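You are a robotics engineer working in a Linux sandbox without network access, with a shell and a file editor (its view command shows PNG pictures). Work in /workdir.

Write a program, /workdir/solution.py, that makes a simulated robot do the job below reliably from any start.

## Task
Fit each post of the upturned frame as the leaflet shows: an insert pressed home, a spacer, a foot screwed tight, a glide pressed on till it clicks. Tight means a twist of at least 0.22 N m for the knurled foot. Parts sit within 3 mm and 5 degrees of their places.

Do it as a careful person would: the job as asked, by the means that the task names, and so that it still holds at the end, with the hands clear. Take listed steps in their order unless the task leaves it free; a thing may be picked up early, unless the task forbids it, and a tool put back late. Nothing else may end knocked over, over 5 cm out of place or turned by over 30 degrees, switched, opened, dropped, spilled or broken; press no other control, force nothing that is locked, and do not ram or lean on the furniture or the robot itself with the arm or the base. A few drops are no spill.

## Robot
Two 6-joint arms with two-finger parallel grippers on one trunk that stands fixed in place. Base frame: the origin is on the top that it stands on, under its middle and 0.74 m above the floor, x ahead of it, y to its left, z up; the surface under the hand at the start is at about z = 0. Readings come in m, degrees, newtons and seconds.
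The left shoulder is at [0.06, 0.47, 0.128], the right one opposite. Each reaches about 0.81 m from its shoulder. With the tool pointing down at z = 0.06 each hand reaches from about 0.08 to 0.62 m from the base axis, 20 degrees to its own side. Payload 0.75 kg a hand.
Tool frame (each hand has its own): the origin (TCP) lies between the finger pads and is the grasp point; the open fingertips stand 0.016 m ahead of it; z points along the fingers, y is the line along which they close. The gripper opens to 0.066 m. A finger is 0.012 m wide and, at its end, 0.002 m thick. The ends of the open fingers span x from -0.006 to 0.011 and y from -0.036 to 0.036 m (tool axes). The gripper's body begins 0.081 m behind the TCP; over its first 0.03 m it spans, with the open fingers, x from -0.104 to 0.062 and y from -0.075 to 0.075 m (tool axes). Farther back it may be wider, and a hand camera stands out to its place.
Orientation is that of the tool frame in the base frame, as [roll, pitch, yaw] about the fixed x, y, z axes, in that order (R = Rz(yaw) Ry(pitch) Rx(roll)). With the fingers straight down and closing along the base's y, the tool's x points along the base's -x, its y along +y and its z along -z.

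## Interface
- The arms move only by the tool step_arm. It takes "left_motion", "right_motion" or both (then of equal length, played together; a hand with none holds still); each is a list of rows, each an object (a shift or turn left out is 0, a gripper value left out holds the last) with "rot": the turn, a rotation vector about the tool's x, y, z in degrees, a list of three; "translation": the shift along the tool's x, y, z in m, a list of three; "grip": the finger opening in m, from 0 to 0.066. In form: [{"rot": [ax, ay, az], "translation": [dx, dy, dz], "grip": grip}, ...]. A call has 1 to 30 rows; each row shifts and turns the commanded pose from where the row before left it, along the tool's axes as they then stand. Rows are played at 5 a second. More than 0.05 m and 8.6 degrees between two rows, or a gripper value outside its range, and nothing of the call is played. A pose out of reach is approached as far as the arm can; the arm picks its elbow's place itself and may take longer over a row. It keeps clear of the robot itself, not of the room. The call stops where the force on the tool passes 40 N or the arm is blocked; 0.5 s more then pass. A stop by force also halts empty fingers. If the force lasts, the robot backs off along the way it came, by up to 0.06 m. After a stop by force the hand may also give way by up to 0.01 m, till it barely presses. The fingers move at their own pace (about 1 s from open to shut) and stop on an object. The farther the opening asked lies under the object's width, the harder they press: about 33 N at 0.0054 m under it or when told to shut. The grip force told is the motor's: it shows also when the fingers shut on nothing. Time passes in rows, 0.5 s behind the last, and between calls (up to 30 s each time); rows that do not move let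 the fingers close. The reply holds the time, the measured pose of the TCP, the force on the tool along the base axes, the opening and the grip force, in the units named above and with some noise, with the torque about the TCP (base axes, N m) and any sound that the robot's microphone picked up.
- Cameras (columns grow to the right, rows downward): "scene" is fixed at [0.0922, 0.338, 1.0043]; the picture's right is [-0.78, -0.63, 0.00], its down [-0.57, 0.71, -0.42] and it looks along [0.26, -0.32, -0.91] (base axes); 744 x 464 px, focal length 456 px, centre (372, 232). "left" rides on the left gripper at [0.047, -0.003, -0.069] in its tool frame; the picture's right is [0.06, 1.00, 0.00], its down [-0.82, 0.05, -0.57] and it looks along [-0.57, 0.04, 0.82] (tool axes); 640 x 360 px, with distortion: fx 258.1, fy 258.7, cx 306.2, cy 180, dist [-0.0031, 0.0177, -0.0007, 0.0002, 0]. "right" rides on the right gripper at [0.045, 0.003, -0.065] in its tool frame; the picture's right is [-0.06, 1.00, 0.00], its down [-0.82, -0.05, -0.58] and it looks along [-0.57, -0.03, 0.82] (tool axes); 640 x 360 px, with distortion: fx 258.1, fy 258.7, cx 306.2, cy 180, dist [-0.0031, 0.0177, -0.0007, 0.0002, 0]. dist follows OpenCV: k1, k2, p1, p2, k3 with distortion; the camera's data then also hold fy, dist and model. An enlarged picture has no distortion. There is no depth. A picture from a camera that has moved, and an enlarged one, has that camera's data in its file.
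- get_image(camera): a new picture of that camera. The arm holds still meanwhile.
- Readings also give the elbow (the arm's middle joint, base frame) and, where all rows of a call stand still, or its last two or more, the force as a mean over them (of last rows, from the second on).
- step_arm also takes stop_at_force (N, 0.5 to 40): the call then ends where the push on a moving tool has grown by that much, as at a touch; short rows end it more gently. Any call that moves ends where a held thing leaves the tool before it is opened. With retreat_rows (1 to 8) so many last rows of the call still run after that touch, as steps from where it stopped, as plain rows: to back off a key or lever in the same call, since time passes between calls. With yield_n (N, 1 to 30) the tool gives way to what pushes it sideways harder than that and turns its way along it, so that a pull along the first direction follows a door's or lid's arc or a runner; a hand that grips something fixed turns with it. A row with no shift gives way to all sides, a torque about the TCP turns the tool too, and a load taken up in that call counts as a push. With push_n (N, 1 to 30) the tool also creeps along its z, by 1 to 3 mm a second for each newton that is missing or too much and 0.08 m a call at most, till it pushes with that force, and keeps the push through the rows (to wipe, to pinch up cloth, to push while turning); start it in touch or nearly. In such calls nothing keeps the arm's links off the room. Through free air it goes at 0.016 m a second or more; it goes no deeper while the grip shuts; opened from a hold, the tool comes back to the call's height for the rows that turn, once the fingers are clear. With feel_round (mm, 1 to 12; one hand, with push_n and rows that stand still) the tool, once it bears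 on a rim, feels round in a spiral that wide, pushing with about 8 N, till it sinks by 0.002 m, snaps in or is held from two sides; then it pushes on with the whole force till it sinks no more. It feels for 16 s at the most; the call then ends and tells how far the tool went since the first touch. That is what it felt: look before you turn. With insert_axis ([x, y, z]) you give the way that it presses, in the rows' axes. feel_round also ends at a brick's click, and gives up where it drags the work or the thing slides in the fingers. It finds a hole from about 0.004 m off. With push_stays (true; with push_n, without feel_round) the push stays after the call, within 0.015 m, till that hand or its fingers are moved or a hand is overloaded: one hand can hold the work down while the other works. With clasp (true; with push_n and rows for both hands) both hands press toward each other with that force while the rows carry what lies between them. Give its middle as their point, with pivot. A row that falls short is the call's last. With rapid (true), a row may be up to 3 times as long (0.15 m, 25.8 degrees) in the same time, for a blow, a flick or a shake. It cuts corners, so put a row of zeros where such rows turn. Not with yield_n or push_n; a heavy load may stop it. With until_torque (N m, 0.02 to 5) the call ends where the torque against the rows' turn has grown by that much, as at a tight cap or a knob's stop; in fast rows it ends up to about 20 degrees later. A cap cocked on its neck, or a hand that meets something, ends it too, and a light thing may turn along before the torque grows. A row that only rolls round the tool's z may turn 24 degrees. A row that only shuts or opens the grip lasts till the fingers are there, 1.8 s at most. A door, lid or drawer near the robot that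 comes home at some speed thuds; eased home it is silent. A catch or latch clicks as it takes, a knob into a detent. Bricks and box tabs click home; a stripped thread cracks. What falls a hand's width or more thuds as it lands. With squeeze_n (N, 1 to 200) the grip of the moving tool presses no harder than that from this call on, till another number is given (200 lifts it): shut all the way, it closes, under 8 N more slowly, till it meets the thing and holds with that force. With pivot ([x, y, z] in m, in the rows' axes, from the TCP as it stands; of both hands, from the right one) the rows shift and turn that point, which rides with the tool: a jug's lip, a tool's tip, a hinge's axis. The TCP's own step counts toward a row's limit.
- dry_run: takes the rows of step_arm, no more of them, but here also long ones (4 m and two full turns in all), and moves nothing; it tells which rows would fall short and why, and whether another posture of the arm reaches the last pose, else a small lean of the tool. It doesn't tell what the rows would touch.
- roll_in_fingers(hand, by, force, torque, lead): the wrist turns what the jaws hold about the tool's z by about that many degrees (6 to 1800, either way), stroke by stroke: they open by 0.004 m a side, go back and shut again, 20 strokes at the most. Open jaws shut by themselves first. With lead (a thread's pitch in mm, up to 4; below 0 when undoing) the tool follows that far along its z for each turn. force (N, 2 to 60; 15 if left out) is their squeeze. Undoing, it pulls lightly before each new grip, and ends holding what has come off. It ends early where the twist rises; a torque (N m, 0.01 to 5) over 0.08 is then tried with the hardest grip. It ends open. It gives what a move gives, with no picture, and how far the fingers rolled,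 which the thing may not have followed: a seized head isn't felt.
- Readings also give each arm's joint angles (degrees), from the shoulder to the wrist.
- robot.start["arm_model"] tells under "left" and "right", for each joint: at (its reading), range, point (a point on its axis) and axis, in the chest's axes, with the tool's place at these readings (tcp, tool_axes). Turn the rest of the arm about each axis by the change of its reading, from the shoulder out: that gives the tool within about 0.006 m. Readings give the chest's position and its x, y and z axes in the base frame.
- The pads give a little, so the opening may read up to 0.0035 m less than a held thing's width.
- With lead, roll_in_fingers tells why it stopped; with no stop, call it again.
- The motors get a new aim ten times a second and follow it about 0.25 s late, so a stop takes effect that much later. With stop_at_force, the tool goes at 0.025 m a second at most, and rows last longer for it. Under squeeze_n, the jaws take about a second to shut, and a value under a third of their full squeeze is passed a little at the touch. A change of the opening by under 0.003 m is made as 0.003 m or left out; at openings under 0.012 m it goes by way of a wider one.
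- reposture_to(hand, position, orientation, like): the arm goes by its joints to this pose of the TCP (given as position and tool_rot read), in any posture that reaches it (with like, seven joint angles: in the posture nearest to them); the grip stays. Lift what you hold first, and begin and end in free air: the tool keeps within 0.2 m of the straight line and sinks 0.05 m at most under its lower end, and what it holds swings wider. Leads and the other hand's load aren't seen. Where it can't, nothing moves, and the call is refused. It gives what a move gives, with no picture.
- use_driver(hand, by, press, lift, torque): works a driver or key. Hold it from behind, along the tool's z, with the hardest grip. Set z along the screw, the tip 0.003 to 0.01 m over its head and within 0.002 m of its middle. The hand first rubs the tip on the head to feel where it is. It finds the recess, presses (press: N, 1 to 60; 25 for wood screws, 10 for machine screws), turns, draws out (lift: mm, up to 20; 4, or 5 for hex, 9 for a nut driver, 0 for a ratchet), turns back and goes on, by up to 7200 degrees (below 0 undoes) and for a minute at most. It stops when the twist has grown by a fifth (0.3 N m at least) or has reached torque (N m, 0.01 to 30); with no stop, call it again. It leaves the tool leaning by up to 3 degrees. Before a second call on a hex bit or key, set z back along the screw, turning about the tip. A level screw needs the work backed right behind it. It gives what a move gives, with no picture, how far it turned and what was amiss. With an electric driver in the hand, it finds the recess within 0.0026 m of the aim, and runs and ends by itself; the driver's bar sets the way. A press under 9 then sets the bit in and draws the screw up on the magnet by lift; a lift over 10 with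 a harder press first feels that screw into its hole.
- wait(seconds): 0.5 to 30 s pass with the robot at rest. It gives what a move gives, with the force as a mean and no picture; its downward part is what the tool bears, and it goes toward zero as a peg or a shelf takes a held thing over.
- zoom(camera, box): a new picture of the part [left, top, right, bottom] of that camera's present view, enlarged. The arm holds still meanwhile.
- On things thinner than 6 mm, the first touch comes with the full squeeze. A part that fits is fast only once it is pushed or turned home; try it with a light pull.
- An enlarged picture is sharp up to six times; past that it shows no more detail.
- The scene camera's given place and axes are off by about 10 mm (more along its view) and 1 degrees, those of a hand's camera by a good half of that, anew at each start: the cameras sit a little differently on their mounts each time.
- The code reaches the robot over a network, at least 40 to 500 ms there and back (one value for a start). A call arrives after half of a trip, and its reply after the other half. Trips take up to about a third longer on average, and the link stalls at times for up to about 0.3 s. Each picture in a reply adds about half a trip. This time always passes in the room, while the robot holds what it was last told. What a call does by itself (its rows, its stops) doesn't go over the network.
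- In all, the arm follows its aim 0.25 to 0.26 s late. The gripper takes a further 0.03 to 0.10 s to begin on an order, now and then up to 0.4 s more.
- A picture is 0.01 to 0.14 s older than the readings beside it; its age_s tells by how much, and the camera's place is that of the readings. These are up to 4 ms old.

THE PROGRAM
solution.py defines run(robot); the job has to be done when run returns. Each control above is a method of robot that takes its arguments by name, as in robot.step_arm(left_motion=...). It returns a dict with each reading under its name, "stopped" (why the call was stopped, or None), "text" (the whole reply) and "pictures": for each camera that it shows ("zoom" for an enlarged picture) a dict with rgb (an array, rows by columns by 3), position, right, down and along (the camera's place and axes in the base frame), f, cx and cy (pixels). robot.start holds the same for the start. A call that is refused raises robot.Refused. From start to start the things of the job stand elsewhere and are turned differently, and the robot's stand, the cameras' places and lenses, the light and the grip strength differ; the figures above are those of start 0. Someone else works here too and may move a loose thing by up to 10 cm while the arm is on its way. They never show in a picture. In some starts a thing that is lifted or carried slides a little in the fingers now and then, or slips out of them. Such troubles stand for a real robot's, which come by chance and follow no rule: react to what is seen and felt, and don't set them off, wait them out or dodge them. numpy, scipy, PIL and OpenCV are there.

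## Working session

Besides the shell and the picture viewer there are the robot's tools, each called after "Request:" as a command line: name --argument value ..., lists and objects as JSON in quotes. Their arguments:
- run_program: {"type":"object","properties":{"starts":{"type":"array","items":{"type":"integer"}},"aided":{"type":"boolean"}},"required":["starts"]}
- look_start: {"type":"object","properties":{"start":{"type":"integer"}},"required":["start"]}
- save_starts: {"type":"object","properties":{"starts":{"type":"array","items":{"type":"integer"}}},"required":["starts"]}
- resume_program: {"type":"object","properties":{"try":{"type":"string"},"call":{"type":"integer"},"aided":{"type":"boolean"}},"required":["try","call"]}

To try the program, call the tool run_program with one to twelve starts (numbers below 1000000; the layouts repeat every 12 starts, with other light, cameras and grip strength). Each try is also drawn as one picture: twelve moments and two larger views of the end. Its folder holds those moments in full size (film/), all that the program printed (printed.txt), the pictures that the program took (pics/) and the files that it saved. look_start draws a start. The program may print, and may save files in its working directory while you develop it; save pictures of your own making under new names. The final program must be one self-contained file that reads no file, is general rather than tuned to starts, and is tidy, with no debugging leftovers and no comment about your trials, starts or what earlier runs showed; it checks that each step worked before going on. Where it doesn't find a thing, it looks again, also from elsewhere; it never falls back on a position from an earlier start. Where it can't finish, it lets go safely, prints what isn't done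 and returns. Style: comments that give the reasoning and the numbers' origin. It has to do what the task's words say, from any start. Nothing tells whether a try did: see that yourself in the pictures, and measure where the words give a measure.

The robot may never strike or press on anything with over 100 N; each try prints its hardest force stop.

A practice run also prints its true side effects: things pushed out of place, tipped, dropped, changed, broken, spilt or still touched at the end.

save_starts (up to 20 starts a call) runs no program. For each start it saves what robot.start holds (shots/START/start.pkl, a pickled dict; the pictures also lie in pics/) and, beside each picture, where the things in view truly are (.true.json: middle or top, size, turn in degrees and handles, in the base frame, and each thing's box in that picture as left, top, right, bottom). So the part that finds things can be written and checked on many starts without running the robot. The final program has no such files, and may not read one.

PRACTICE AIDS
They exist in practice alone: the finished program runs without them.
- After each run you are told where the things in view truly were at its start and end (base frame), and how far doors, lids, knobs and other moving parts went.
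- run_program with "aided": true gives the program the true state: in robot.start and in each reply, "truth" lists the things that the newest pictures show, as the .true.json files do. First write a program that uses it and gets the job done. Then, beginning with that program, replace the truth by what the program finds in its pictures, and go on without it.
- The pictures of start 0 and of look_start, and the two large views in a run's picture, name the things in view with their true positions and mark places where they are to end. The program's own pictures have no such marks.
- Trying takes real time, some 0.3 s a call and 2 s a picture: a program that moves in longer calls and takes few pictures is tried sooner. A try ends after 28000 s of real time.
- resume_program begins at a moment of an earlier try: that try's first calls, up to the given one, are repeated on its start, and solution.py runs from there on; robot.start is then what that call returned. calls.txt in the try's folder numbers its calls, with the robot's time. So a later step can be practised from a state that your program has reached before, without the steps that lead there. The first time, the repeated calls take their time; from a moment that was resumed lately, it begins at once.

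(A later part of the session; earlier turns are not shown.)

```bash
cd /workdir/dev/src; cat 30_view.py 40_arm.py
```

```text
# ---------------------------------------------------------------------------
# Pictures
# ---------------------------------------------------------------------------

def camera_pose(picture):
    axes = np.array([picture["right"], picture["down"], picture["along"]]).T
    return pose(Rotation.from_matrix(axes).as_matrix(), picture["position"])


def sample(image, pixels):
    """The image's values at pixel positions of any array shape."""
    flat = np.clip(pixels, -1e4, 1e4).astype(np.float32).reshape(-1, 2)
    # cv2.remap wants a map of moderate width and height.
    padded = np.resize(flat, (len(flat) // 256 + 1, 256, 2))
    values = cv2.remap(image, padded, None, cv2.INTER_LINEAR, borderMode=cv2.BORDER_REPLICATE)
    values = values.reshape(-1, *image.shape[2:])[:len(flat)]
    return values.reshape(pixels.shape[:-1] + image.shape[2:])


DARK_LEVEL = 25     # grey levels; keeps the grain in black areas from counting as edges
FAINT_EDGE = 0.07   # the smallest relative step over two pixels that stands out from the grain


class View:
    """A picture with its camera, and the maps that things are looked for in."""

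    def __init__(self, picture):
        self.rgb = np.asarray(picture["rgb"])
        self.pose = camera_pose(picture)
        self.focal = np.array([picture["f"], picture.get("fy", picture["f"])], float)
        # The given centre counts from the picture's corner, arrays from the first pixel's middle.
        self.centre = np.array([picture["cx"], picture["cy"]]) - 0.5
        self.distortion = np.array(picture.get("dist", np.zeros(5)), float)
        self.size = np.array(self.rgb.shape[1::-1])
        self.hidden = np.zeros(self.rgb.shape[:2], np.uint8)

    @property
    @functools.lru_cache(maxsize=6)
    def channels(self):
        """Brightness, redness and yellowness.

        Steps in them are later divided by the brightness around, so that shade and exposure
        matter little; colour counts more, since a shadow's edge has none.
        """
        red, green, blue = np.moveaxis(cv2.GaussianBlur(self.rgb.astype(np.float32), (0, 0), 0.7), 2, 0)
        return np.dstack([(red + green + blue) / 3, red - green, (red + green) / 2 - blue])

    @property
    def eye(self):
        return self.pose[:3, 3]

    def project(self, points):
        points = place(inverse(self.pose), points)
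        flat = points[..., :2] / np.maximum(points[..., 2:], 1e-3)
        x, y = flat[..., 0], flat[..., 1]
        k1, k2, p1, p2, k3 = self.distortion
        r2 = np.minimum(x * x + y * y, 4.0)
        radial = 1 + r2 * (k1 + r2 * (k2 + r2 * k3))
        bent = np.stack([x * radial + 2 * p1 * x * y + p2 * (r2 + 2 * x * x),
                         y * radial + 2 * p2 * x * y + p1 * (r2 + 2 * y * y)], axis=-1)
        return bent * self.focal + self.centre

    def rays(self, pixels):
        flat = ((np.asarray(pixels, float) - self.centre) / self.focal).reshape(-1, 1, 2)
        flat = cv2.undistortPoints(flat, np.eye(3), self.distortion)[:, 0]
        return np.c_[flat, np.ones(len(flat))] @ self.pose[:3, :3].T

    def on_level(self, pixels, height):
        """Where the pixels' rays meet a level plane."""
        rays = self.rays(pixels)
        return self.eye + rays * (height - self.eye[2]) / np.minimum(rays[:, 2:], -1e-3)

    def shows(self, points, blockers=()):
        """Which points lie in the picture, behind neither the fingers nor a blocker."""
        pixels = self.project(points)
        seen = np.all((pixels > 2) & (pixels < self.size - 3), axis=-1)
        seen &= sample(self.hidden, pixels) == 0
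        for thing in blockers:
            back = inverse(thing.pose)
            eye = place(back, self.eye)
            seen[seen] = thing.shape.entry(eye, place(back, points[seen]) - eye) > 1
        return seen

    @functools.lru_cache(maxsize=3)
    def edge_field(self):
        """Per pixel the direction across the edge there, as a doubled angle of length up to 1."""
        level = cv2.GaussianBlur(self.channels[..., 0], (0, 0), 1.5)[..., None] + DARK_LEVEL
        dx = cv2.Sobel(self.channels, cv2.CV_32F, 1, 0, scale=0.25) / level
        dy = cv2.Sobel(self.channels, cv2.CV_32F, 0, 1, scale=0.25) / level
        field = np.dstack([(dx * dx - dy * dy).sum(axis=2), (2 * dx * dy).sum(axis=2)])
        field /= (dx * dx + dy * dy).sum(axis=2)[..., None] + (2 * FAINT_EDGE) ** 2
        field[self.hidden > 0] = 0
        return cv2.GaussianBlur(field, (0, 0), 1.0)


class Thing:
    """A shape at a pose."""

    def __init__(self, shape, at):
        self.shape, self.pose = shape, at

    def gap(self, points):
        return self.shape.gap(place(inverse(self.pose), points))


class Edges:
    """The edges that a thing should show in a view, as short pieces."""

    def __init__(self, view, thing, blockers=(), spacing=3.0):
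        eye = place(inverse(thing.pose), view.eye)
        pixel = 1 / view.focal[0]
        step = np.clip(spacing * pixel * thing.shape.gap(eye), 0.8 * MM, 4 * MM)
        points, tangents, normals, black = thing.shape.edges(eye, step, pixel)
        points, turning = place(thing.pose, points), thing.pose[:3, :3].T
        pixels, seen = view.project(points), view.shows(points, blockers)
        along = view.project(points + step * tangents @ turning) - pixels
        # Far edges and those seen end-on are thinned out, so that each counts by its length in the picture.
        weights = np.minimum(np.linalg.norm(along, axis=1) / spacing, 1)
        kept = np.diff(np.floor(np.cumsum(weights)), prepend=0) > 0
        self.view, self.total, kept = view, kept.sum(), kept & seen
        self.points, self.pixels, self.rising = points[kept], pixels[kept], black[kept]
        self.normals = normals[kept] @ turning
        across, tiny = unit(along[kept])[:, ::-1] * [1, -1], 0.1 * MM
        gain = ((view.project(self.points + tiny * self.normals) - self.pixels) * across).sum(axis=1)
        self.across, self.gain = across * np.sign(gain)[:, None], np.abs(gain) / tiny

    def slopes(self, about):
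        """Pixels that each piece moves outward per shift and turn in the axes of a pose."""
        local, normals = place(inverse(about), self.points), self.normals @ about[:3, :3]
        return np.c_[normals, np.cross(local, normals)] * self.gain[:, None]

    def offsets(self, window):
        """How far outward the picture's edge lies from each piece, and how strong it is."""
        steps = np.arange(-window - 1.5, window + 1.6, 0.5)
        profile = sample(self.view.channels,
                         self.pixels[:, None] + steps[:, None] * self.across[:, None])
        change = profile[:, 4:] - profile[:, :-4]
        strength = np.linalg.norm(change, axis=2)
        # A black thing is darker than whatever lies behind it.
        strength[self.rising] = np.maximum(change[self.rising, :, 0], 0)
        steps = steps[2:-2]
        level = (profile[:, 4:, 0] + profile[:, :-4, 0]) / 2 + DARK_LEVEL
        before, here, after = strength[:, :-2], strength[:, 1:-1], strength[:, 2:]
        peaks = np.where((here >= before) & (here > after), here / level[:, 1:-1], 0)
        rows = np.arange(len(peaks))
        best = np.argmax(np.sqrt(peaks) * np.exp(-0.5 * (steps[1:-1] / window) ** 2), axis=1)
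        before, here, after = before[rows, best], here[rows, best], after[rows, best]
        vertex = 0.25 * (before - after) / np.minimum(before - 2 * here + after, -1e-6)
        return steps[best + 1] + np.clip(vertex, -0.25, 0.25), peaks[rows, best]

    def agreement(self, moves):
        """For each move (a pose applied in the base frame): how well the picture bears it out."""
        moved = np.einsum("hij,nj->hni", moves[:, :3, :3], self.points) + moves[:, None, :3, 3]
        x, y = self.across.T
        field = sample(self.view.edge_field(), self.view.project(moved))
        return (field * np.c_[x * x - y * y, 2 * x * y]).sum(axis=(1, 2))


class Fit:
    """A thing's pose refined on the edges in some views.

    `spread` tells how far it may lie from where it was thought to be, as standard deviations of
    shift and turn in the axes of the pose `about`. `quality` is the share of its visible edges
    that the pictures show within a pixel, `seen` the share of its edges that is in view.
    """

    def __init__(self, views, thing, spread, about=None, blockers=(), windows=(4, 2.5, 1.5, 1.5),
                 start=None):
        about = thing.pose if about is None else about
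        rest = inverse(about) @ thing.pose
        prior = np.diag(1 / np.maximum(spread, 1e-6) ** 2)
        self.shape, self.pose = thing.shape, thing.pose if start is None else start
        for window in windows:
            edges = [Edges(view, self, blockers) for view in views]
            moved = self.pose @ inverse(rest)
            slopes = np.vstack([each.slopes(moved) for each in edges])
            offsets, strengths = np.hstack([each.offsets(window) for each in edges])
            so_far, step = to_vector(inverse(about) @ moved), np.zeros(6)
            # Neighbouring pieces err alike, so each counts as a measurement good to 1 pixel.
            for scale in window * np.array([1, 0.6, 0.35, 0.25, 0.25]):
                misses = offsets - slopes @ step
                weights = (strengths > FAINT_EDGE) / (1 + (misses / scale) ** 2)
                self.information = slopes.T @ (slopes * weights[:, None])
                step = np.linalg.solve(self.information + prior,
                                       slopes.T @ (weights * offsets) - prior @ so_far)
            # Going by way of the six numbers keeps rounding errors from skewing the axes.
            self.pose = from_vector(to_vector(moved @ from_vector(step) @ rest))
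        self.count = len(offsets)
        self.support = ((strengths > FAINT_EDGE) & (np.abs(offsets - slopes @ step) < 1)).sum()
        self.quality = self.support / max(self.count, 1)
        self.seen = self.count / max(sum(each.total for each in edges), 1)

    def gap(self, points):
        return self.shape.gap(place(inverse(self.pose), points))


# ---------------------------------------------------------------------------
# Arms
# ---------------------------------------------------------------------------

OPEN = 0.066
# How far each joint trails its aim for friction; measured on long moves in free air.
FRICTION = np.array([0.22, 0.36, 0.4, 0.08, 0.07, 0.3]) * DEG
# The joints' springs in N m per radian; from aim and force readings while pressing on a post.
STIFFNESS = np.array([43, 265, 227, 10, 37, 10])
FINGERTIP = np.array([4, 0, 16]) * MM     # the middle between the fingers' ends, in the tool frame
# A finger as its hand's camera sees it; y counts outward from the pad.
FINGER_OUTLINE = np.array([[9, 0, 16], [-1, 0, 16], [19.5, 24, -35], [-29, 10, -45],
                           [19.5, 90, -35], [-29, 90, -45]]) * MM


class Link:
    """The robot, its newest readings, and the sounds heard since `heard` was last emptied."""

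    def __init__(self, robot):
        self.robot, self.readings, self.heard = robot, robot.start, ""

    def call(self, name, **arguments):
        try:
            reply = getattr(self.robot, name)(**arguments)
        except self.robot.Refused as refusal:
            raise Trouble(f"{name} was refused: {refusal}") from None
        if "left_position" in reply:
            self.readings = reply
        self.heard += str(reply.get("heard", ""))
        if reply.get("heard") or reply.get("stopped"): P('    !',self.robot.n,reply.get("heard"),reply.get("stopped")) #D
        return reply

    def has_snapped(self):
        return "snap" in self.heard or "click" in self.heard


class Arm:
    """One arm: its geometry, what its readings are off by, and how to move it.

    Joint vectors hold: turn of the base, lean of the upper arm, bend of the elbow, roll of the
    forearm, bend of the wrist, roll of the tool. They are always as the motors read them; poses
    are always the true ones unless named "read".
    """

    def __init__(self, link, side):
        self.link, self.side = link, side
        start = link.robot.start
        model = start["arm_model"][side]
        points = np.array(model["point"])
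        self.shoulder = points[1] + start["chest position"]
        self.lengths = np.linalg.norm(np.diff([*points[[1, 3, 5]], model["tcp"]], axis=0), axis=1)
        # Six joint offsets, the shift of the arm's base, and shift and turn of the camera.
        self.errors, self.calibrated = np.zeros(15), False
        self.aim = self.solve(self.read_pose(), np.zeros(6))
        ranges = np.array(model["range"])[[0, 1, 3, 4, 5, 6]] * DEG
        pitching = np.array([0, 1, 1, 0, 1, 0])
        zero = (self.aim - np.array(model["at"])[[0, 1, 3, 4, 5, 6]] * DEG) * pitching
        self.limits = ranges + zero[:, None]
        # Leaning back any farther, the upper arm meets the base.
        self.limits[1, 0] = -75 * DEG
        self.mount = inverse(self.read_pose()) @ camera_pose(start["pictures"][side])
        # The joints are sent to `goal` by aiming at `aim`; `sense` is the way that each last moved.
        self.goal, self.sense, self.bias = self.aim, np.zeros(6), np.zeros(6)
        self.sure = self.parked = False
        self.pressing, self.load = 0.0, None
        self.first_view = self.view(start["pictures"][side])

    def links(self, joints):
        """Elbow, wrist and tool pose for joint angles."""
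        base, upper, bend, roll, wrist_bend, tool_roll = joints
        elbow = shift(*self.shoulder) @ turn_z(base) @ turn_y(upper) @ shift(z=self.lengths[0])
        wrist = elbow @ turn_y(bend) @ shift(z=self.lengths[1])
        tool = wrist @ turn_z(roll) @ turn_y(wrist_bend) @ turn_z(tool_roll) @ shift(z=self.lengths[2])
        return elbow[:3, 3], wrist[:3, 3], tool

    def solve(self, tool, near):
        """Joint angles for a tool pose (elbow up); beyond the arm's length the elbow is straight."""
        upper, fore, hand = self.lengths
        wrist = tool[:3, 3] - hand * tool[:3, 2] - self.shoulder
        span = np.linalg.norm(wrist)
        cosine = np.clip((span ** 2 - upper ** 2 - fore ** 2) / (2 * upper * fore), -1, 1)
        base, bend = heading(wrist), np.arccos(cosine)
        rise = np.arccos(wrist[2] / span) - np.arctan2(fore * np.sin(bend), upper + fore * cosine)
        rest = (turn_z(base) @ turn_y(rise + bend)).T @ pose(tool[:3, :3])
        joints = np.array([base, rise, bend, np.arctan2(rest[1, 2], rest[0, 2]), lean(rest),
                           np.arctan2(rest[2, 1], -rest[2, 0])])
        return near + wrap(joints - near)

    def tool_at(self, joints, errors=None):
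        errors = self.errors if errors is None else errors
        return shift(*errors[6:9]) @ self.links(joints + errors[:6])[2]

    def camera_at(self, joints, errors=None):
        errors = self.errors if errors is None else errors
        return self.tool_at(joints, errors) @ self.mount @ from_vector(errors[9:])

    def solve_true(self, tool, near=np.zeros(6)):
        return self.solve(shift(*-self.errors[6:9]) @ tool, near) - self.errors[:6]

    def joints_for(self, tool, spare=6 * DEG):
        """Joint angles that put the tool there with some range to spare, or None."""
        joints = self.solve_true(tool)
        within = np.all((joints > self.limits[:, 0] + spare) & (joints < self.limits[:, 1] - spare))
        # A nearly straight elbow or wrist swings about for small moves of the tool.
        return joints if within and min(joints[2], joints[4]) > 2.5 * spare else None

    def reading(self, name):
        return self.link.readings[f"{self.side}_{name}"]

    def read_pose(self):
        attitude = Rotation.from_euler("xyz", self.reading("tool_rot"), degrees=True)
        return pose(attitude.as_matrix(), self.reading("position"))

    @property
    def joints(self):
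        return self.solve(self.read_pose(), self.aim)

    @property
    def tool(self):
        return self.tool_at(self.joints)

    @property
    def opening(self):
        return self.reading("grip_width")

    def lead(self, joints):
        """How far the aim has to lie from joint angles for the joints to come to rest there."""
        elbow, wrist, tool = self.links(joints)
        forearm, hand = wrist - elbow, tool[:3, 2]
        across = turn_z(joints[0])[:3, 1]
        axes = [across, across, unit(forearm), unit(np.cross(forearm, hand))]
        # Weights pull on the shoulder, elbow, forearm and wrist; these levers give degrees of sag.
        weights = [2.3 * (elbow - self.shoulder) + 1.7 * forearm + 0.25 * hand,
                   1.8 * forearm + 0.25 * hand, 0.6 * hand, 0.6 * hand]
        sag = (np.cross(weights, UP) * axes).sum(axis=1) * DEG
        # What the fingertips press on bends the joints the other way. Aiming lower instead would
        # push sideways as well, by up to half as much.
        levers = place(tool, FINGERTIP) - np.array([self.shoulder, elbow, wrist, wrist])
        give = (np.cross(levers, UP) * axes).sum(axis=1) * self.pressing / STIFFNESS[1:5]
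        return np.r_[0, sag - give, 0] + FRICTION * self.sense + self.bias

    def rows_through(self, path, pace=1.0):
        """Rows that take the joints along a path, of at most 30 mm and 6 degrees times the pace."""
        rows, last = [], self.links(self.aim)[2]
        for goal in path:
            fine = [self.links(joints)[2] for joints in np.linspace(self.goal, goal, 5)]
            steps = np.array([to_vector(inverse(a) @ b) for a, b in zip(fine, fine[1:])])
            length = 4 * max(np.linalg.norm(steps[:, :3], axis=1).max() / (30 * MM),
                             np.linalg.norm(steps[:, 3:], axis=1).max() / (6 * DEG))
            self.sense = np.where(np.abs(goal - self.goal) > 0.06 * DEG, np.sign(goal - self.goal), self.sense)
            for joints in np.linspace(self.goal, goal, int(length / pace) + 2)[1:]:
                self.aim = joints + self.lead(joints)
                following = self.links(self.aim)[2]
                step = to_vector(inverse(last) @ following)
                rows.append({"translation": step[:3].tolist(), "rot": (step[3:] / DEG).tolist()})
                last = following
            self.goal = goal
        return rows

    def play(self, rows, **options):
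        for first in range(0, len(rows), 30):
            reply = self.link.call("step_arm", **{f"{self.side}_motion": rows[first:first + 30]},
                                   **options)
            fell_short = "out of reach" in reply["text"]
            if reply["stopped"] or fell_short or "push_n" in options:
                self.lose_aim()
            if self.load and not self.load.is_held():
                raise Trouble(f"the {self.load.kind.name} has slipped out of the fingers")
            if fell_short:
                raise Trouble(f"the {self.side} hand was sent where it cannot go")
            if reply["stopped"]:
                break
        return reply

    def lose_aim(self):
        """After a stop or a felt move, the robot aims at about where the tool has got to."""
        self.goal, self.sure, self.pressing = self.joints, False, 0.0
        self.aim = self.goal + self.lead(self.goal)

    def regain_aim(self):
        """Rows only shift the aim, so where it is unknown it is set anew; only in free air."""
        if not self.sure:
            self.goal, self.sense, self.bias = self.joints, np.zeros(6), np.zeros(6)
            self.aim = self.goal + self.lead(self.goal)
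            aim = self.links(self.aim)[2]
            self.link.call("reposture_to", hand=self.side, position=aim[:3, 3].tolist(),
                           orientation=Rotation.from_matrix(aim[:3, :3]).as_euler("xyz", degrees=True).tolist(),
                           like=list(self.reading("joint angles")))
            self.sure = True

    def follow(self, path, pace=1.0, **options):
        return self.play(self.rows_through(path, pace), **options)

    def line(self, *tools):
        """Joint vectors along straight lines from the present goal through tool poses."""
        path, joints = [], self.goal
        for start, end in zip((self.tool_at(joints), *tools), tools):
            for share in np.linspace(0, 1, int(distance(start, end) / (25 * MM)) + 2)[1:]:
                joints = self.solve_true(between(start, end, share), joints)
                path.append(joints)
        return path

    def go(self, *tools, pace=0.4, **options):
        return self.follow(self.line(*tools), pace, **options)

    def miss(self, tool):
        """Where the fingertips are from where they should be."""
        return place(self.tool, FINGERTIP) - place(tool, FINGERTIP)

    def come_down_to(self, tool, tolerance, tries=4, back=UP, depth_counts=0.7):
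        """Come slowly to a pose from 8 mm back, again with the aim put right, until it is met.

        A joint that is only nudged sticks and jumps, so each one gets a run-up that is longer than
        its friction. The end of such a move repeats to about 1 mm.
        """
        goal = self.solve_true(tool, self.goal)
        run_up = self.solve_true(shift(*8 * MM * back) @ tool, goal) - goal
        rise = np.array([place(self.tool_at(goal + step), FINGERTIP) - place(tool, FINGERTIP)
                         for step in np.eye(6) * DEG]) @ back
        least = 1.5 * FRICTION + 0.1 * DEG
        run_up = np.where(np.abs(run_up) > least, run_up, np.where(rise < -0.2 * MM, -least, least))
        for attempt in range(tries):
            if attempt:
                self.bias = self.bias + max(1 - 0.2 * attempt, 0.5) * (goal - self.joints)
            rows = self.rows_through([goal + run_up], 0.3) + [{}]
            self.sense = -np.sign(run_up)
            rows += self.rows_through(np.linspace(goal + run_up, goal, 13)[1:])
            stopped = self.play(rows, stop_at_force=25)["stopped"]
            miss = self.miss(tool)
            short = miss @ back
            if not attempt: first=short #D
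            # In free air the hand ends up to 13 mm off at full reach, but feels next to nothing.
            if stopped or short > (6 if self.reading("ft_force") @ back > 8 else 20) * MM:
                raise Trouble(f"the {self.side} hand met something {short / MM:.0f} mm too early")
            if np.linalg.norm(miss - (1 - depth_counts) * short * back) < tolerance * (1 + attempt / 4):
                break
        P('   cdt',attempt+1,(miss*1e3).round(1),round(first*1e3,1)) #D

    def back_off(self):
        """Take a hand that is down among things straight up."""
        self.pressing = 0
        tool = self.tool_at(self.goal)
        if tool[2, 3] < 0.22:
            self.go(shift(z=40 * MM) @ tool, pace=0.3)

    def press(self, force):
        """Go over gently to pressing straight down with about that force."""
        rows = []
        for self.pressing in np.linspace(self.pressing, force, int(abs(force - self.pressing) / 3) + 2)[1:]:
            rows += self.rows_through([self.goal])
        self.play(rows + [{}] * 3)

    def grip(self, opening, **options):
        return self.play([{"grip": float(opening)}], **options)

    def look(self):
        return self.view(self.link.call("get_image", camera=self.side)["pictures"][self.side])

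    def view(self, picture):
        view = View(picture)
        view.arm, view.opening = self, self.opening
        view.joints = self.solve(view.pose @ inverse(self.mount), self.aim)
        return self.register(view)

    def preview(self, joints):
        """A stand-in for the view from other joint angles, to tell what it would show."""
        view = copy.copy(self.first_view)
        view.pose = self.camera_at(joints)
        return view

    def register(self, view):
        """Give a view its camera's true pose, and blank out the fingers."""
        view.pose, view.hidden = self.camera_at(view.joints), np.zeros_like(view.hidden)
        for side in (1, -1):
            corners = (FINGER_OUTLINE + [0, view.opening / 2, 0]) * [1, side, 1]
            pixels = view.project(place(self.tool_at(view.joints), corners))
            cv2.fillConvexPoly(view.hidden, cv2.convexHull(pixels.round().astype(np.int32)), 255)
        # The fingers are 0.09 m from the camera, so each mm that it is off moves them 3 pixels.
        margin = 6 if self.calibrated else 25
        view.hidden = cv2.dilate(view.hidden, cv2.getStructuringElement(cv2.MORPH_ELLIPSE, (2 * margin + 1,) * 2))
        return view
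```

```bash
cd /workdir/dev/src; cat 65_parts.py 70_hands.py
```

```text
# ---------------------------------------------------------------------------
# Finding parts
# ---------------------------------------------------------------------------

def greyness(view):
    _, red, yellow = np.moveaxis(shades(view), 2, 0)
    return ramp(np.maximum(red, yellow), 0.7, 0.45)


def looks_plastic(view):
    return greyness(view) * ramp(shades(view)[..., 0], 0.85, 0.7)


def looks_steel(view):
    return greyness(view) * ramp(shades(view)[..., 0], 0.55, 0.7)


def looks_brass(view):
    brightness, red, yellow = np.moveaxis(shades(view), 2, 0)
    # Where it mirrors the lamp it is overexposed, and loses its redness first.
    return np.maximum(ramp(yellow, 1.25, 1.5) * ramp(red / np.maximum(yellow, 0.1), 1.2, 0.95),
                      ramp(brightness, 1.2, 1.4) * ramp(yellow - red, 0.2, 0.5))


def looks_red(view):
    return ramp(shades(view)[..., 1], 2.0, 2.8) * ramp(shades(view)[..., 0], 0.2, 0.35)


class Kind:
    """A sort of part; lengths in mm, from its lower end.

    It is held with `squeeze` newtons by a band that is `width` across and lies between two
    heights, with the fingertips no lower than `tips`, or they would meet what it goes onto.
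    `leans` are the angles (degrees) by which its axis can rest off the vertical, the usual one
    first. Once fitted it stands at `seat` above the table. It starts to engage `travel` above
    that, and goes down freely until it is `proud` above it.
    """

    def __init__(self, name, shape, colour, width, band, tips, leans, seat, travel, proud, squeeze=200):
        self.name, self.shape, self.colour, self.round = name, shape, colour, shape is not INSERT
        self.width, self.tips, self.squeeze = width * MM, tips * MM, squeeze
        self.seat, self.travel, self.proud = seat * MM, travel * MM, proud * MM
        self.middle = np.array([0, 0, np.mean(band) * MM])
        self.skin = np.vstack([place(solid.at, solid.ring(end, 2 * MM)[0])
                               for solid in shape.solids for end in solid.ends])
        self.height, self.leans = self.skin[:, 2].max(), np.array(leans) * DEG

    def resting(self, spot, angle, azimuth):
        """Its pose on the table with the middle of its band over a spot."""
        attitude = turn_z(azimuth) @ turn_y(angle) @ shift(*-self.middle)
        return shift(*spot[:2], -place(attitude, self.skin)[:, 2].min()) @ attitude

    def azimuths(self, angle):
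        if abs(np.sin(angle)) > 0.1:
            return np.arange(0, 360, 15) * DEG
        return [0] if self.round else np.arange(0, 90, 10) * DEG


INSERTS = Kind("insert", INSERT, looks_plastic, 38, (20, 29), 21, (0, 180, 82), seat=100, travel=20, proud=1)
SPACERS = Kind("spacer", SPACER, looks_brass, 26, (0, 12), 4.3, (0, 90), seat=126, travel=3, proud=0)
FEET = Kind("foot", FOOT, looks_steel, 42, (22, 34), 21, (0, 180, 54, 90), seat=120, travel=18, proud=6)
GLIDES = Kind("glide", GLIDE, looks_red, 38.6, (0, 12), 2, (0, 90), seat=154, travel=6, proud=1, squeeze=5)
KINDS = [INSERTS, SPACERS, FEET, GLIDES]


class Part(Thing):
    """A part of some kind at a pose."""

    def __init__(self, kind, at):
        super().__init__(kind.shape, at)
        self.kind = kind

    @property
    def middle(self):
        return place(self.pose, self.kind.middle)


def sight(view, thing, about, near, far, blockers=(), good=0.92):
    """Fit a thing that should be within the spread `near` of its pose, but may be within `far`."""
    best = Fit([view], thing, near, about, blockers, windows=(6, 4, 2.5, 2, 1.5))
    if best.quality > good:
        return best
    # A fit finds edges only some pixels off, so it is also started from the best of many guesses.
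    guesses = np.random.default_rng(0).normal(size=(4000, 6)) * far
    moves = np.tile(np.eye(4), (len(guesses), 1, 1))
    moves[:, :3, :3], moves[:, :3, 3] = Rotation.from_rotvec(guesses[:, 3:]).as_matrix(), guesses[:, :3]
    moves = about @ moves @ inverse(about)
    bar = best.quality + 0.08
    for move in moves[np.argsort(-Edges(view, thing, blockers, spacing=5).agreement(moves))[:5]]:
        fit = Fit([view], thing, far, about, blockers, start=move @ thing.pose)
        if fit.quality > bar and fit.count > best.count / 2:
            best, bar = fit, fit.quality
    return best


def spread(shifts, turns):
    """Standard deviations of a pose, from mm and degrees."""
    return np.r_[np.array(shifts) * MM, np.array(turns) * DEG]


def colour_match(view, kind, at, blockers=(), contrast=1.0):
    """The share of the kind's colour within a part's outline, less `contrast` times that round it."""
    corners = view.project(place(at, kind.skin))
    low, high = np.maximum(corners.min(axis=0) - 6, 0), np.minimum(corners.max(axis=0) + 6, view.size - 1)
    if np.any(high <= low):
        return 0.0
    pixels = np.stack(np.meshgrid(*np.linspace(low, high, 30).T), -1).reshape(-1, 2)
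    rays, back = view.rays(pixels), inverse(at)
    inside = np.isfinite(kind.shape.entry(place(back, view.eye), rays @ back[:3, :3].T))
    depth = place(inverse(view.pose), place(at, kind.middle))[2]
    seen = view.shows(view.eye + rays * depth, blockers)
    rating = sample(kind.colour(view), pixels)
    inner, outer = rating[inside & seen], rating[~inside & seen]
    return inner.sum() / max(len(inner), 20) - contrast * outer.sum() / max(len(outer), 20)


def blobs(view, kind, blockers):
    """Spots of the area over which the view shows a patch of the kind's colour and about its size."""
    mask = ((kind.colour(view) > 0.5) & (view.hidden == 0)).astype(np.uint8)
    mask = cv2.morphologyEx(mask, cv2.MORPH_CLOSE, np.ones((3, 3)))
    _, _, stats, centres = cv2.connectedComponentsWithStats(mask)
    if len(centres) < 2:
        return []
    spots = view.on_level(centres[1:], kind.middle[2])
    ranges = np.linalg.norm(spots - view.eye, axis=1)
    sizes = np.sqrt(stats[1:, cv2.CC_STAT_AREA]) * ranges / view.focal[0] / kind.width
    keep = (ranges < 0.6) & (sizes > 0.4) & (sizes < 2.2) & view.shows(spots, blockers)
    for axis, (low, high) in enumerate((AREA_X, AREA_Y)):
        keep &= (spots[:, axis] > low) & (spots[:, axis] < high)
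    return list(spots[keep])


def nearest_views(views, kind, spot, blockers):
    """The three nearest views that show most of a part at this spot."""
    skin = place(kind.resting(spot, 0, 0), kind.skin[::8])
    views = sorted((view for view in views if np.linalg.norm(view.eye - spot) < 0.6),
                   key=lambda view: np.linalg.norm(view.eye - spot))
    return list(itertools.islice((view for view in views if view.shows(skin, blockers).mean() > 0.7), 3))


def find_part(views, kind, spot, blockers, radius=14 * MM, contrast=1.0):
    """The part of a kind that lies on the table near a spot, however it lies; None if there is none."""
    step = 1.5 * np.linalg.norm(views[0].eye - spot) / views[0].focal[0]
    steps = np.arange(-radius, radius + step / 2, step)
    moves = np.array([shift(x, y) for x in steps for y in steps])
    # The share of edges found and the colour match add up to 1.35 and more for real parts, and to
    # 1.0 at most for tubes, print and shadows.
    best, best_score = None, 1.1
    for angle in kind.leans:
        guesses = []
        for azimuth in kind.azimuths(angle):
            guess = Part(kind, kind.resting(spot, angle, azimuth))
            edges = [Edges(view, guess, blockers) for view in views]
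            scores = sum(each.agreement(moves) for each in edges) / (sum(len(each.points) for each in edges) + 10)
            guesses.append((scores.max(), moves[scores.argmax()] @ guess.pose))
        for _, at in sorted(guesses, key=lambda guess: -guess[0])[:3]:
            # A foot in the block stands 4 mm higher and may lean by 5 degrees.
            slack = 3 if kind is FEET else 1
            spread = np.r_[5 * MM, 5 * MM, slack * MM, slack * DEG, slack * DEG, 10 * DEG]
            fit = Fit(views, Part(kind, at), spread, shift(*place(at, kind.middle)), blockers)
            score = fit.quality + np.mean([colour_match(view, kind, fit.pose, blockers, contrast) for view in views])
            if score > best_score:
                best, best_score = Part(kind, fit.pose), score
                best.score = score #D
        if best_score > 1.5:
            break
    return best


def find_parts(room, kind, new_views, views, count):
    """Add up to so many parts of a kind that new views show to the room's loose things."""
    blockers = room.tall_things()
    spots = []
    for spot in (spot for view in new_views for spot in blobs(view, kind, blockers)):
        if min(thing.gap(spot) for thing in room.robot + blockers + room.loose) > 8 * MM:
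            near = nearest_views(views, kind, spot, blockers)
            matches = [colour_match(view, kind, kind.resting(spot, 0, 0), blockers) for view in near]
            if near and np.mean(matches) > 0.15:
                spots.append((np.mean(matches), spot, near))
    tried = []
    for _, spot, near in sorted(spots, key=lambda entry: -entry[0]):
        if (count > 0 and all(np.linalg.norm(spot - other) > 15 * MM for other in tried)
                and all(thing.gap(spot) > 8 * MM for thing in room.loose)):
            tried.append(spot)
            part = find_part(near, kind, spot, blockers)
            if part and all(thing.gap(part.middle) > 8 * MM for thing in room.loose):
                room.loose.append(part)
                count -= 1


# ---------------------------------------------------------------------------
# Taking and carrying parts
# ---------------------------------------------------------------------------

TIP_CORNERS = FINGERTIP + np.array([[5.5, 0, 0], [-5.5, 0, 0]]) * MM
STEEPEST = 52 * DEG      # tilted more, the hand's camera would meet the table
PLAY = 18 * MM           # how much wider than a part the fingers open round it
TIGHT_PLAY = 11 * MM     # the same where there is little room
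# Angles between the fingers and a part's axis at which it can be stood upright, and handed over.
STANDING_HOLDS = np.array([0, 10, 20, 30, 40, 50, -20]) * DEG
HANDING_HOLDS = np.array([180, -160, -140, 160, 110, -110, 130, -125, 90, -90]) * DEG
ALL_HOLDS = np.arange(-180, 180, 5) * DEG


def hold_for(kind, angle, deeper=0.0):
    """A part's pose in the tool frame if the fingers come at its band so far off its axis."""
    tool = turn_y(np.pi - angle)
    tip = kind.middle + 5 * MM * tool[:3, 2]
    if np.cos(angle) > 0.1:
        tip[2] = max(tip[2], kind.tips + TIP_CORNERS[:, 0].std() * abs(np.sin(angle)))
    return inverse(shift(*tip - deeper * UP) @ tool @ shift(*-FINGERTIP))


class Load:
    """A part in a hand; `hold` is its pose in the tool frame."""

    def __init__(self, arm, part, hold):
        self.arm, self.kind, self.hold = arm, part.kind, hold
        # Held from above it can be stood upright; else it can only be laid down the way it lay.
        self.upright = lean(hold) > 120 * DEG
        self.lean = 0 if self.upright else min(self.kind.leans, key=lambda angle: abs(angle - lean(part.pose)))

    def part(self, tool=None):
        part = Part(self.kind, (self.arm.tool if tool is None else tool) @ self.hold)
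        if self.kind is GLIDES and abs(self.hold[1, 2]) < 0.5:
            part.shape = glide_shape(min(self.arm.opening, self.kind.width) / MM)
        return part

    def spheres(self):
        rim = place(self.hold, self.kind.skin[::6])
        return np.c_[rim, np.full(len(rim), 1 * MM)]

    def is_held(self):
        # The pads give, so the opening reads up to 3.5 mm under the width.
        return -6 * MM < self.arm.opening - self.kind.width < 2 * MM

    def sight(self):
        """Look, and correct the hold: the part can slide and pitch between the pads. Gives the view."""
        if not self.is_held():
            raise Trouble(f"the {self.kind.name} has slipped out of the fingers")
        view = self.arm.look()
        tool = self.arm.tool_at(view.joints)
        fit = sight(view, self.part(tool), tool @ shift(*FINGERTIP),
                    spread((1.5, 1, 1.5), (1.5, 1.5, 2)), spread((4, 0.7, 4), (1, 8, 1)))
        about=tool@shift(*FINGERTIP); P('  load',self.arm.link.robot.n,round(fit.quality,2),fit.count,(to_vector(inverse(about)@fit.pose@inverse(tool@self.hold)@about)*[1e3,1e3,1e3,57,57,57]).round(1)) #D
        if fit.quality > 0.5:
            self.hold = inverse(tool) @ fit.pose
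        return view


class Way:
    """A tool pose that has a part at its place, and the joint angles to look at that place from."""

    def __init__(self, arm, hold, tool, look, cost, play=PLAY):
        self.arm, self.hold, self.tool, self.look, self.cost, self.play = arm, hold, tool, look, cost, play


def look_joints(arm, tool, height):
    """Joint angles back along the fingers, from which the camera sees past a load to its place."""
    pivot = shift(*tool[:3, 3]) @ turn_z(heading(tool[:3, 3] - arm.shoulder))
    for swing in np.array([0, 8, 16]) * DEG:
        joints = arm.joints_for(pivot @ turn_y(-swing) @ inverse(pivot) @ tool @ shift(-15 * MM, 0, -height))
        if joints is not None:
            return joints
    return None


def tool_for(at, hold, spin):
    """The tool pose that has a part at a pose, spun about its axis; the fingertips stay off the table."""
    tool = at @ turn_z(spin) @ inverse(hold)
    return shift(z=max(0, 2.5 * MM - place(tool, TIP_CORNERS)[:, 2].min())) @ tool


def nearest_tool(kind, at, hold, near):
    """Of the tool poses that have a part at a pose, the one most like another."""
    spins = np.arange(0, 360, 1 if kind.round else 90) * DEG
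    return tool_for(at, hold, max(spins, key=lambda spin: np.trace(
        (at @ turn_z(spin) @ inverse(hold))[:3, :3].T @ near[:3, :3])))


def best_way(room, arm, kind, at, hold, ignore=(), cramped=False):
    """The best way in which an arm can come down to have a part at a pose, or None.

    Where it is cramped, the search is finer, the fingers open less, and half the margin has to do.
    """
    step, play, least_gap = (5, TIGHT_PLAY, -BODY_MARGIN / 2) if cramped else (15, PLAY, 2 * MM)
    options = []
    for spin in np.arange(0, 360, step if kind.round else 90) * DEG:
        tool = tool_for(at, hold, spin)
        if abs(tool[2, 1]) < np.sin(12 * DEG) and -tool[2, 2] > np.cos(STEEPEST):
            path = [arm.joints_for(tool), arm.joints_for(shift(z=kind.travel + 12 * MM) @ tool)]
            if path[0] is not None and path[1] is not None:
                path.append(look_joints(arm, tool, kind.travel + 55 * MM))
                if path[2] is not None and np.abs(np.diff(path, axis=0)).max() < 40 * DEG:
                    options.append((tool, path))
    if not options:
        return None
    gaps = room.clearance(arm, [joints for _, path in options for joints in path],
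                          kind.width + play, ignore).reshape(-1, 3).min(axis=1)
    # Room to spare counts most; then steep fingers, an unrolled forearm and a bent elbow, which
    # keep the arm exact. Places where the fingers have met something before count against a way.
    found = [Way(arm, hold, tool, path[2],
                 max(0, 18 - gap / MM) + (np.pi - lean(tool)) / DEG / 5 + abs(path[0][3]) / DEG / 6
                 + abs(path[0][5]) / DEG / 40 + max(0, 30 - path[1][2] / DEG) / 2
                 + sum(40 * (tool[:3, 1] @ other[:3, 1]) ** 2 for other in room.balked if distance(tool, other) < 30 * MM),
                 play)
             for (tool, path), gap in zip(options, gaps) if gap > least_gap]
    return min(found, key=lambda way: way.cost, default=None)


def ways_by_hold(room, kind, at, angles, ignore=(), cramped=False):
    """The best way for each arm and angle of hold that has one."""
    found = {(arm, angle): best_way(room, arm, kind, at, hold_for(kind, angle), ignore, cramped)
             for arm in room.arms for angle in angles}
    return {key: way for key, way in found.items() if way}


def grasp(arm, part, squeeze=None):
    """Shut the fingers on a part that lies between them."""
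    hold = inverse(arm.tool) @ part.pose
    if part.kind.round:
        hold = hold @ turn_z(heading(hold[1]) - np.pi / 2)
    load = Load(arm, part, shift(y=-place(hold, part.kind.middle)[1]) @ hold)
    arm.grip(0, squeeze_n=squeeze or part.kind.squeeze)
    P('  gripped',arm.opening,arm.reading('finger_force')) #D
    if not load.is_held():
        raise Trouble(f"the fingers closed to {arm.opening / MM:.0f} mm, not on the {part.kind.name}")
    return load


def release(arm, way):
    """Open the fingers, rise clear of the part, and look back at it."""
    kind, arm.load = arm.load.kind, None
    arm.grip(kind.width + way.play)
    arm.go(shift(z=20 * MM) @ arm.tool_at(arm.goal))
    arm.follow([way.look], 0.6)
    return arm.look()


def pick_up(way, kind, at):
    """From the way's look, come down to a part at a pose, grip it and lift it."""
    arm, tool = way.arm, nearest_tool(kind, at, way.hold, way.tool)
    if np.abs(to_vector(inverse(way.tool) @ tool)[3:]).max() > 15 * DEG:
        raise Trouble(f"the {kind.name} lies differently now")
    above = shift(z=kind.travel + 12 * MM) @ tool
    arm.go(above, pace=0.6)
    arm.come_down_to(tool, 1.3 * MM)
    arm.load = grasp(arm, Part(kind, at))
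    arm.go(above, pace=0.3)
    arm.follow([way.look], 0.6)
    return arm.load


def take(room, way, part):
    """Look at a part on the table from near by, and pick it up."""
    arm, kind = way.arm, part.kind
    arm.grip(kind.width + way.play)
    room.balked.append(way.tool)
    room.travel(arm, way.look)
    seen = find_part([arm.look()], kind, part.middle, room.tall_things(), contrast=0.2)
    room.lost_at = part.middle
    if seen is None:
        room.loose.remove(part)
        raise Trouble(f"the {kind.name} is no longer where it was")
    P(' take',arm.link.robot.n,kind.name,arm.side,(part.middle*1e3).round(),round((np.pi-lean(way.hold))/DEG),round(way.cost),round(way.play*1e3),round(seen.score,2),((seen.middle-part.middle)*1e3).round(1),round(lean(seen.pose)/DEG,1)) #D
    part.pose = seen.pose
    try:
        return pick_up(way, kind, part.pose)
    finally:
        # Once the fingers have held it, it is no longer there, whatever has happened since.
        if arm.load:
            room.balked.pop()
            room.loose.remove(part)


def hand_spheres(tool, opening):
    spheres = np.vstack([finger_spheres(opening), HAND_BODY])
    return place(tool, spheres[:, :3]), spheres[:, 3]


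def meeting(room, load, taker):
    """Where two hands can meet with their fingers crossed: joint angles of the giver, and a way for the taker."""
    kind, giver, hold = load.kind, load.arm, hold_for(load.kind, 0)
    options = []
    for x, spin, cross in itertools.product((0.28, 0.36), np.arange(0, 360, 15) * DEG, (1, -1)):
        # The part is held high between the arms, with its upper end towards the taker.
        at = shift(x, 0, 0.34) @ turn_x(-np.sign(taker.shoulder[1]) * np.pi / 2) @ turn_z(spin) @ shift(*-kind.middle)
        giving = at @ inverse(load.hold)
        taking = at @ turn_z(heading(load.hold[1, :2]) + (1 + cross) * np.pi / 2) @ inverse(hold)
        postures = [giver.joints_for(giving), taker.joints_for(taking), look_joints(taker, taking, 60 * MM)]
        if all(joints is not None for joints in postures) and np.abs(postures[1] - postures[2]).max() < 40 * DEG:
            (first, first_radii), (second, second_radii) = (hand_spheres(tool, kind.width + PLAY) for tool in (giving, taking))
            gap = min((np.linalg.norm(first[:, None] - second, axis=2) - first_radii[:, None] - second_radii).min(),
                      *room.clearance(giver, postures[:1], OPEN), *room.clearance(taker, postures[1:], OPEN))
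            cost = max(0, 15 - gap / MM) + sum(abs(joints[3]) + abs(joints[5]) for joints in postures) / DEG / 60
            if gap > 2 * MM:
                options.append((postures[0], Way(taker, hold, taking, postures[2], cost)))
    if not options:
        raise Trouble(f"the hands cannot meet to turn the {kind.name} over")
    return min(options, key=lambda option: option[1].cost)


def hand_over(room, load):
    """Pass a part that is held from below or from the side to the other hand, which takes it from above."""
    kind, giver = load.kind, load.arm
    taker = room.arms[1 - room.arms.index(giver)]
    joints, way = meeting(room, load, taker)
    room.travel(giver, joints)
    taker.grip(kind.width + PLAY)
    room.move(taker, way.look)
    load.sight()
    part = load.part()
    # Each arm's errors were measured with the hand pointing down; here they are larger.
    fit = sight(taker.look(), part, part.pose @ shift(*kind.middle),
                spread((3, 3, 3), (2, 2, 3)), spread((7, 7, 4), (2, 2, 3)))
    P('  meet',taker.link.robot.n,round(way.cost),round(fit.quality,2),(to_vector(inverse(part.pose)@fit.pose)*[1e3,1e3,1e3,57,57,57]).round(1),(joints/DEG).round(),(way.look/DEG).round()) #D
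    if fit.quality < 0.55:
        raise Trouble(f"the {taker.side} camera does not make out the {kind.name} in the other hand")
    part.pose = fit.pose
    tool = nearest_tool(kind, part.pose, way.hold, way.tool)
    try:
        taker.go(tool @ shift(z=-25 * MM))
        taker.come_down_to(tool, 1.3 * MM, back=-tool[:3, 2])
        taker.load, giver.load = grasp(taker, part), None
    finally:
        # Whichever hand is empty now lets go and draws straight back.
        empty = taker if giver.load else giver
        empty.grip(kind.width + PLAY)
        empty.go(empty.tool_at(empty.goal) @ shift(z=-70 * MM))
    room.park(giver)
    taker.load.sight()
    return taker.load
```

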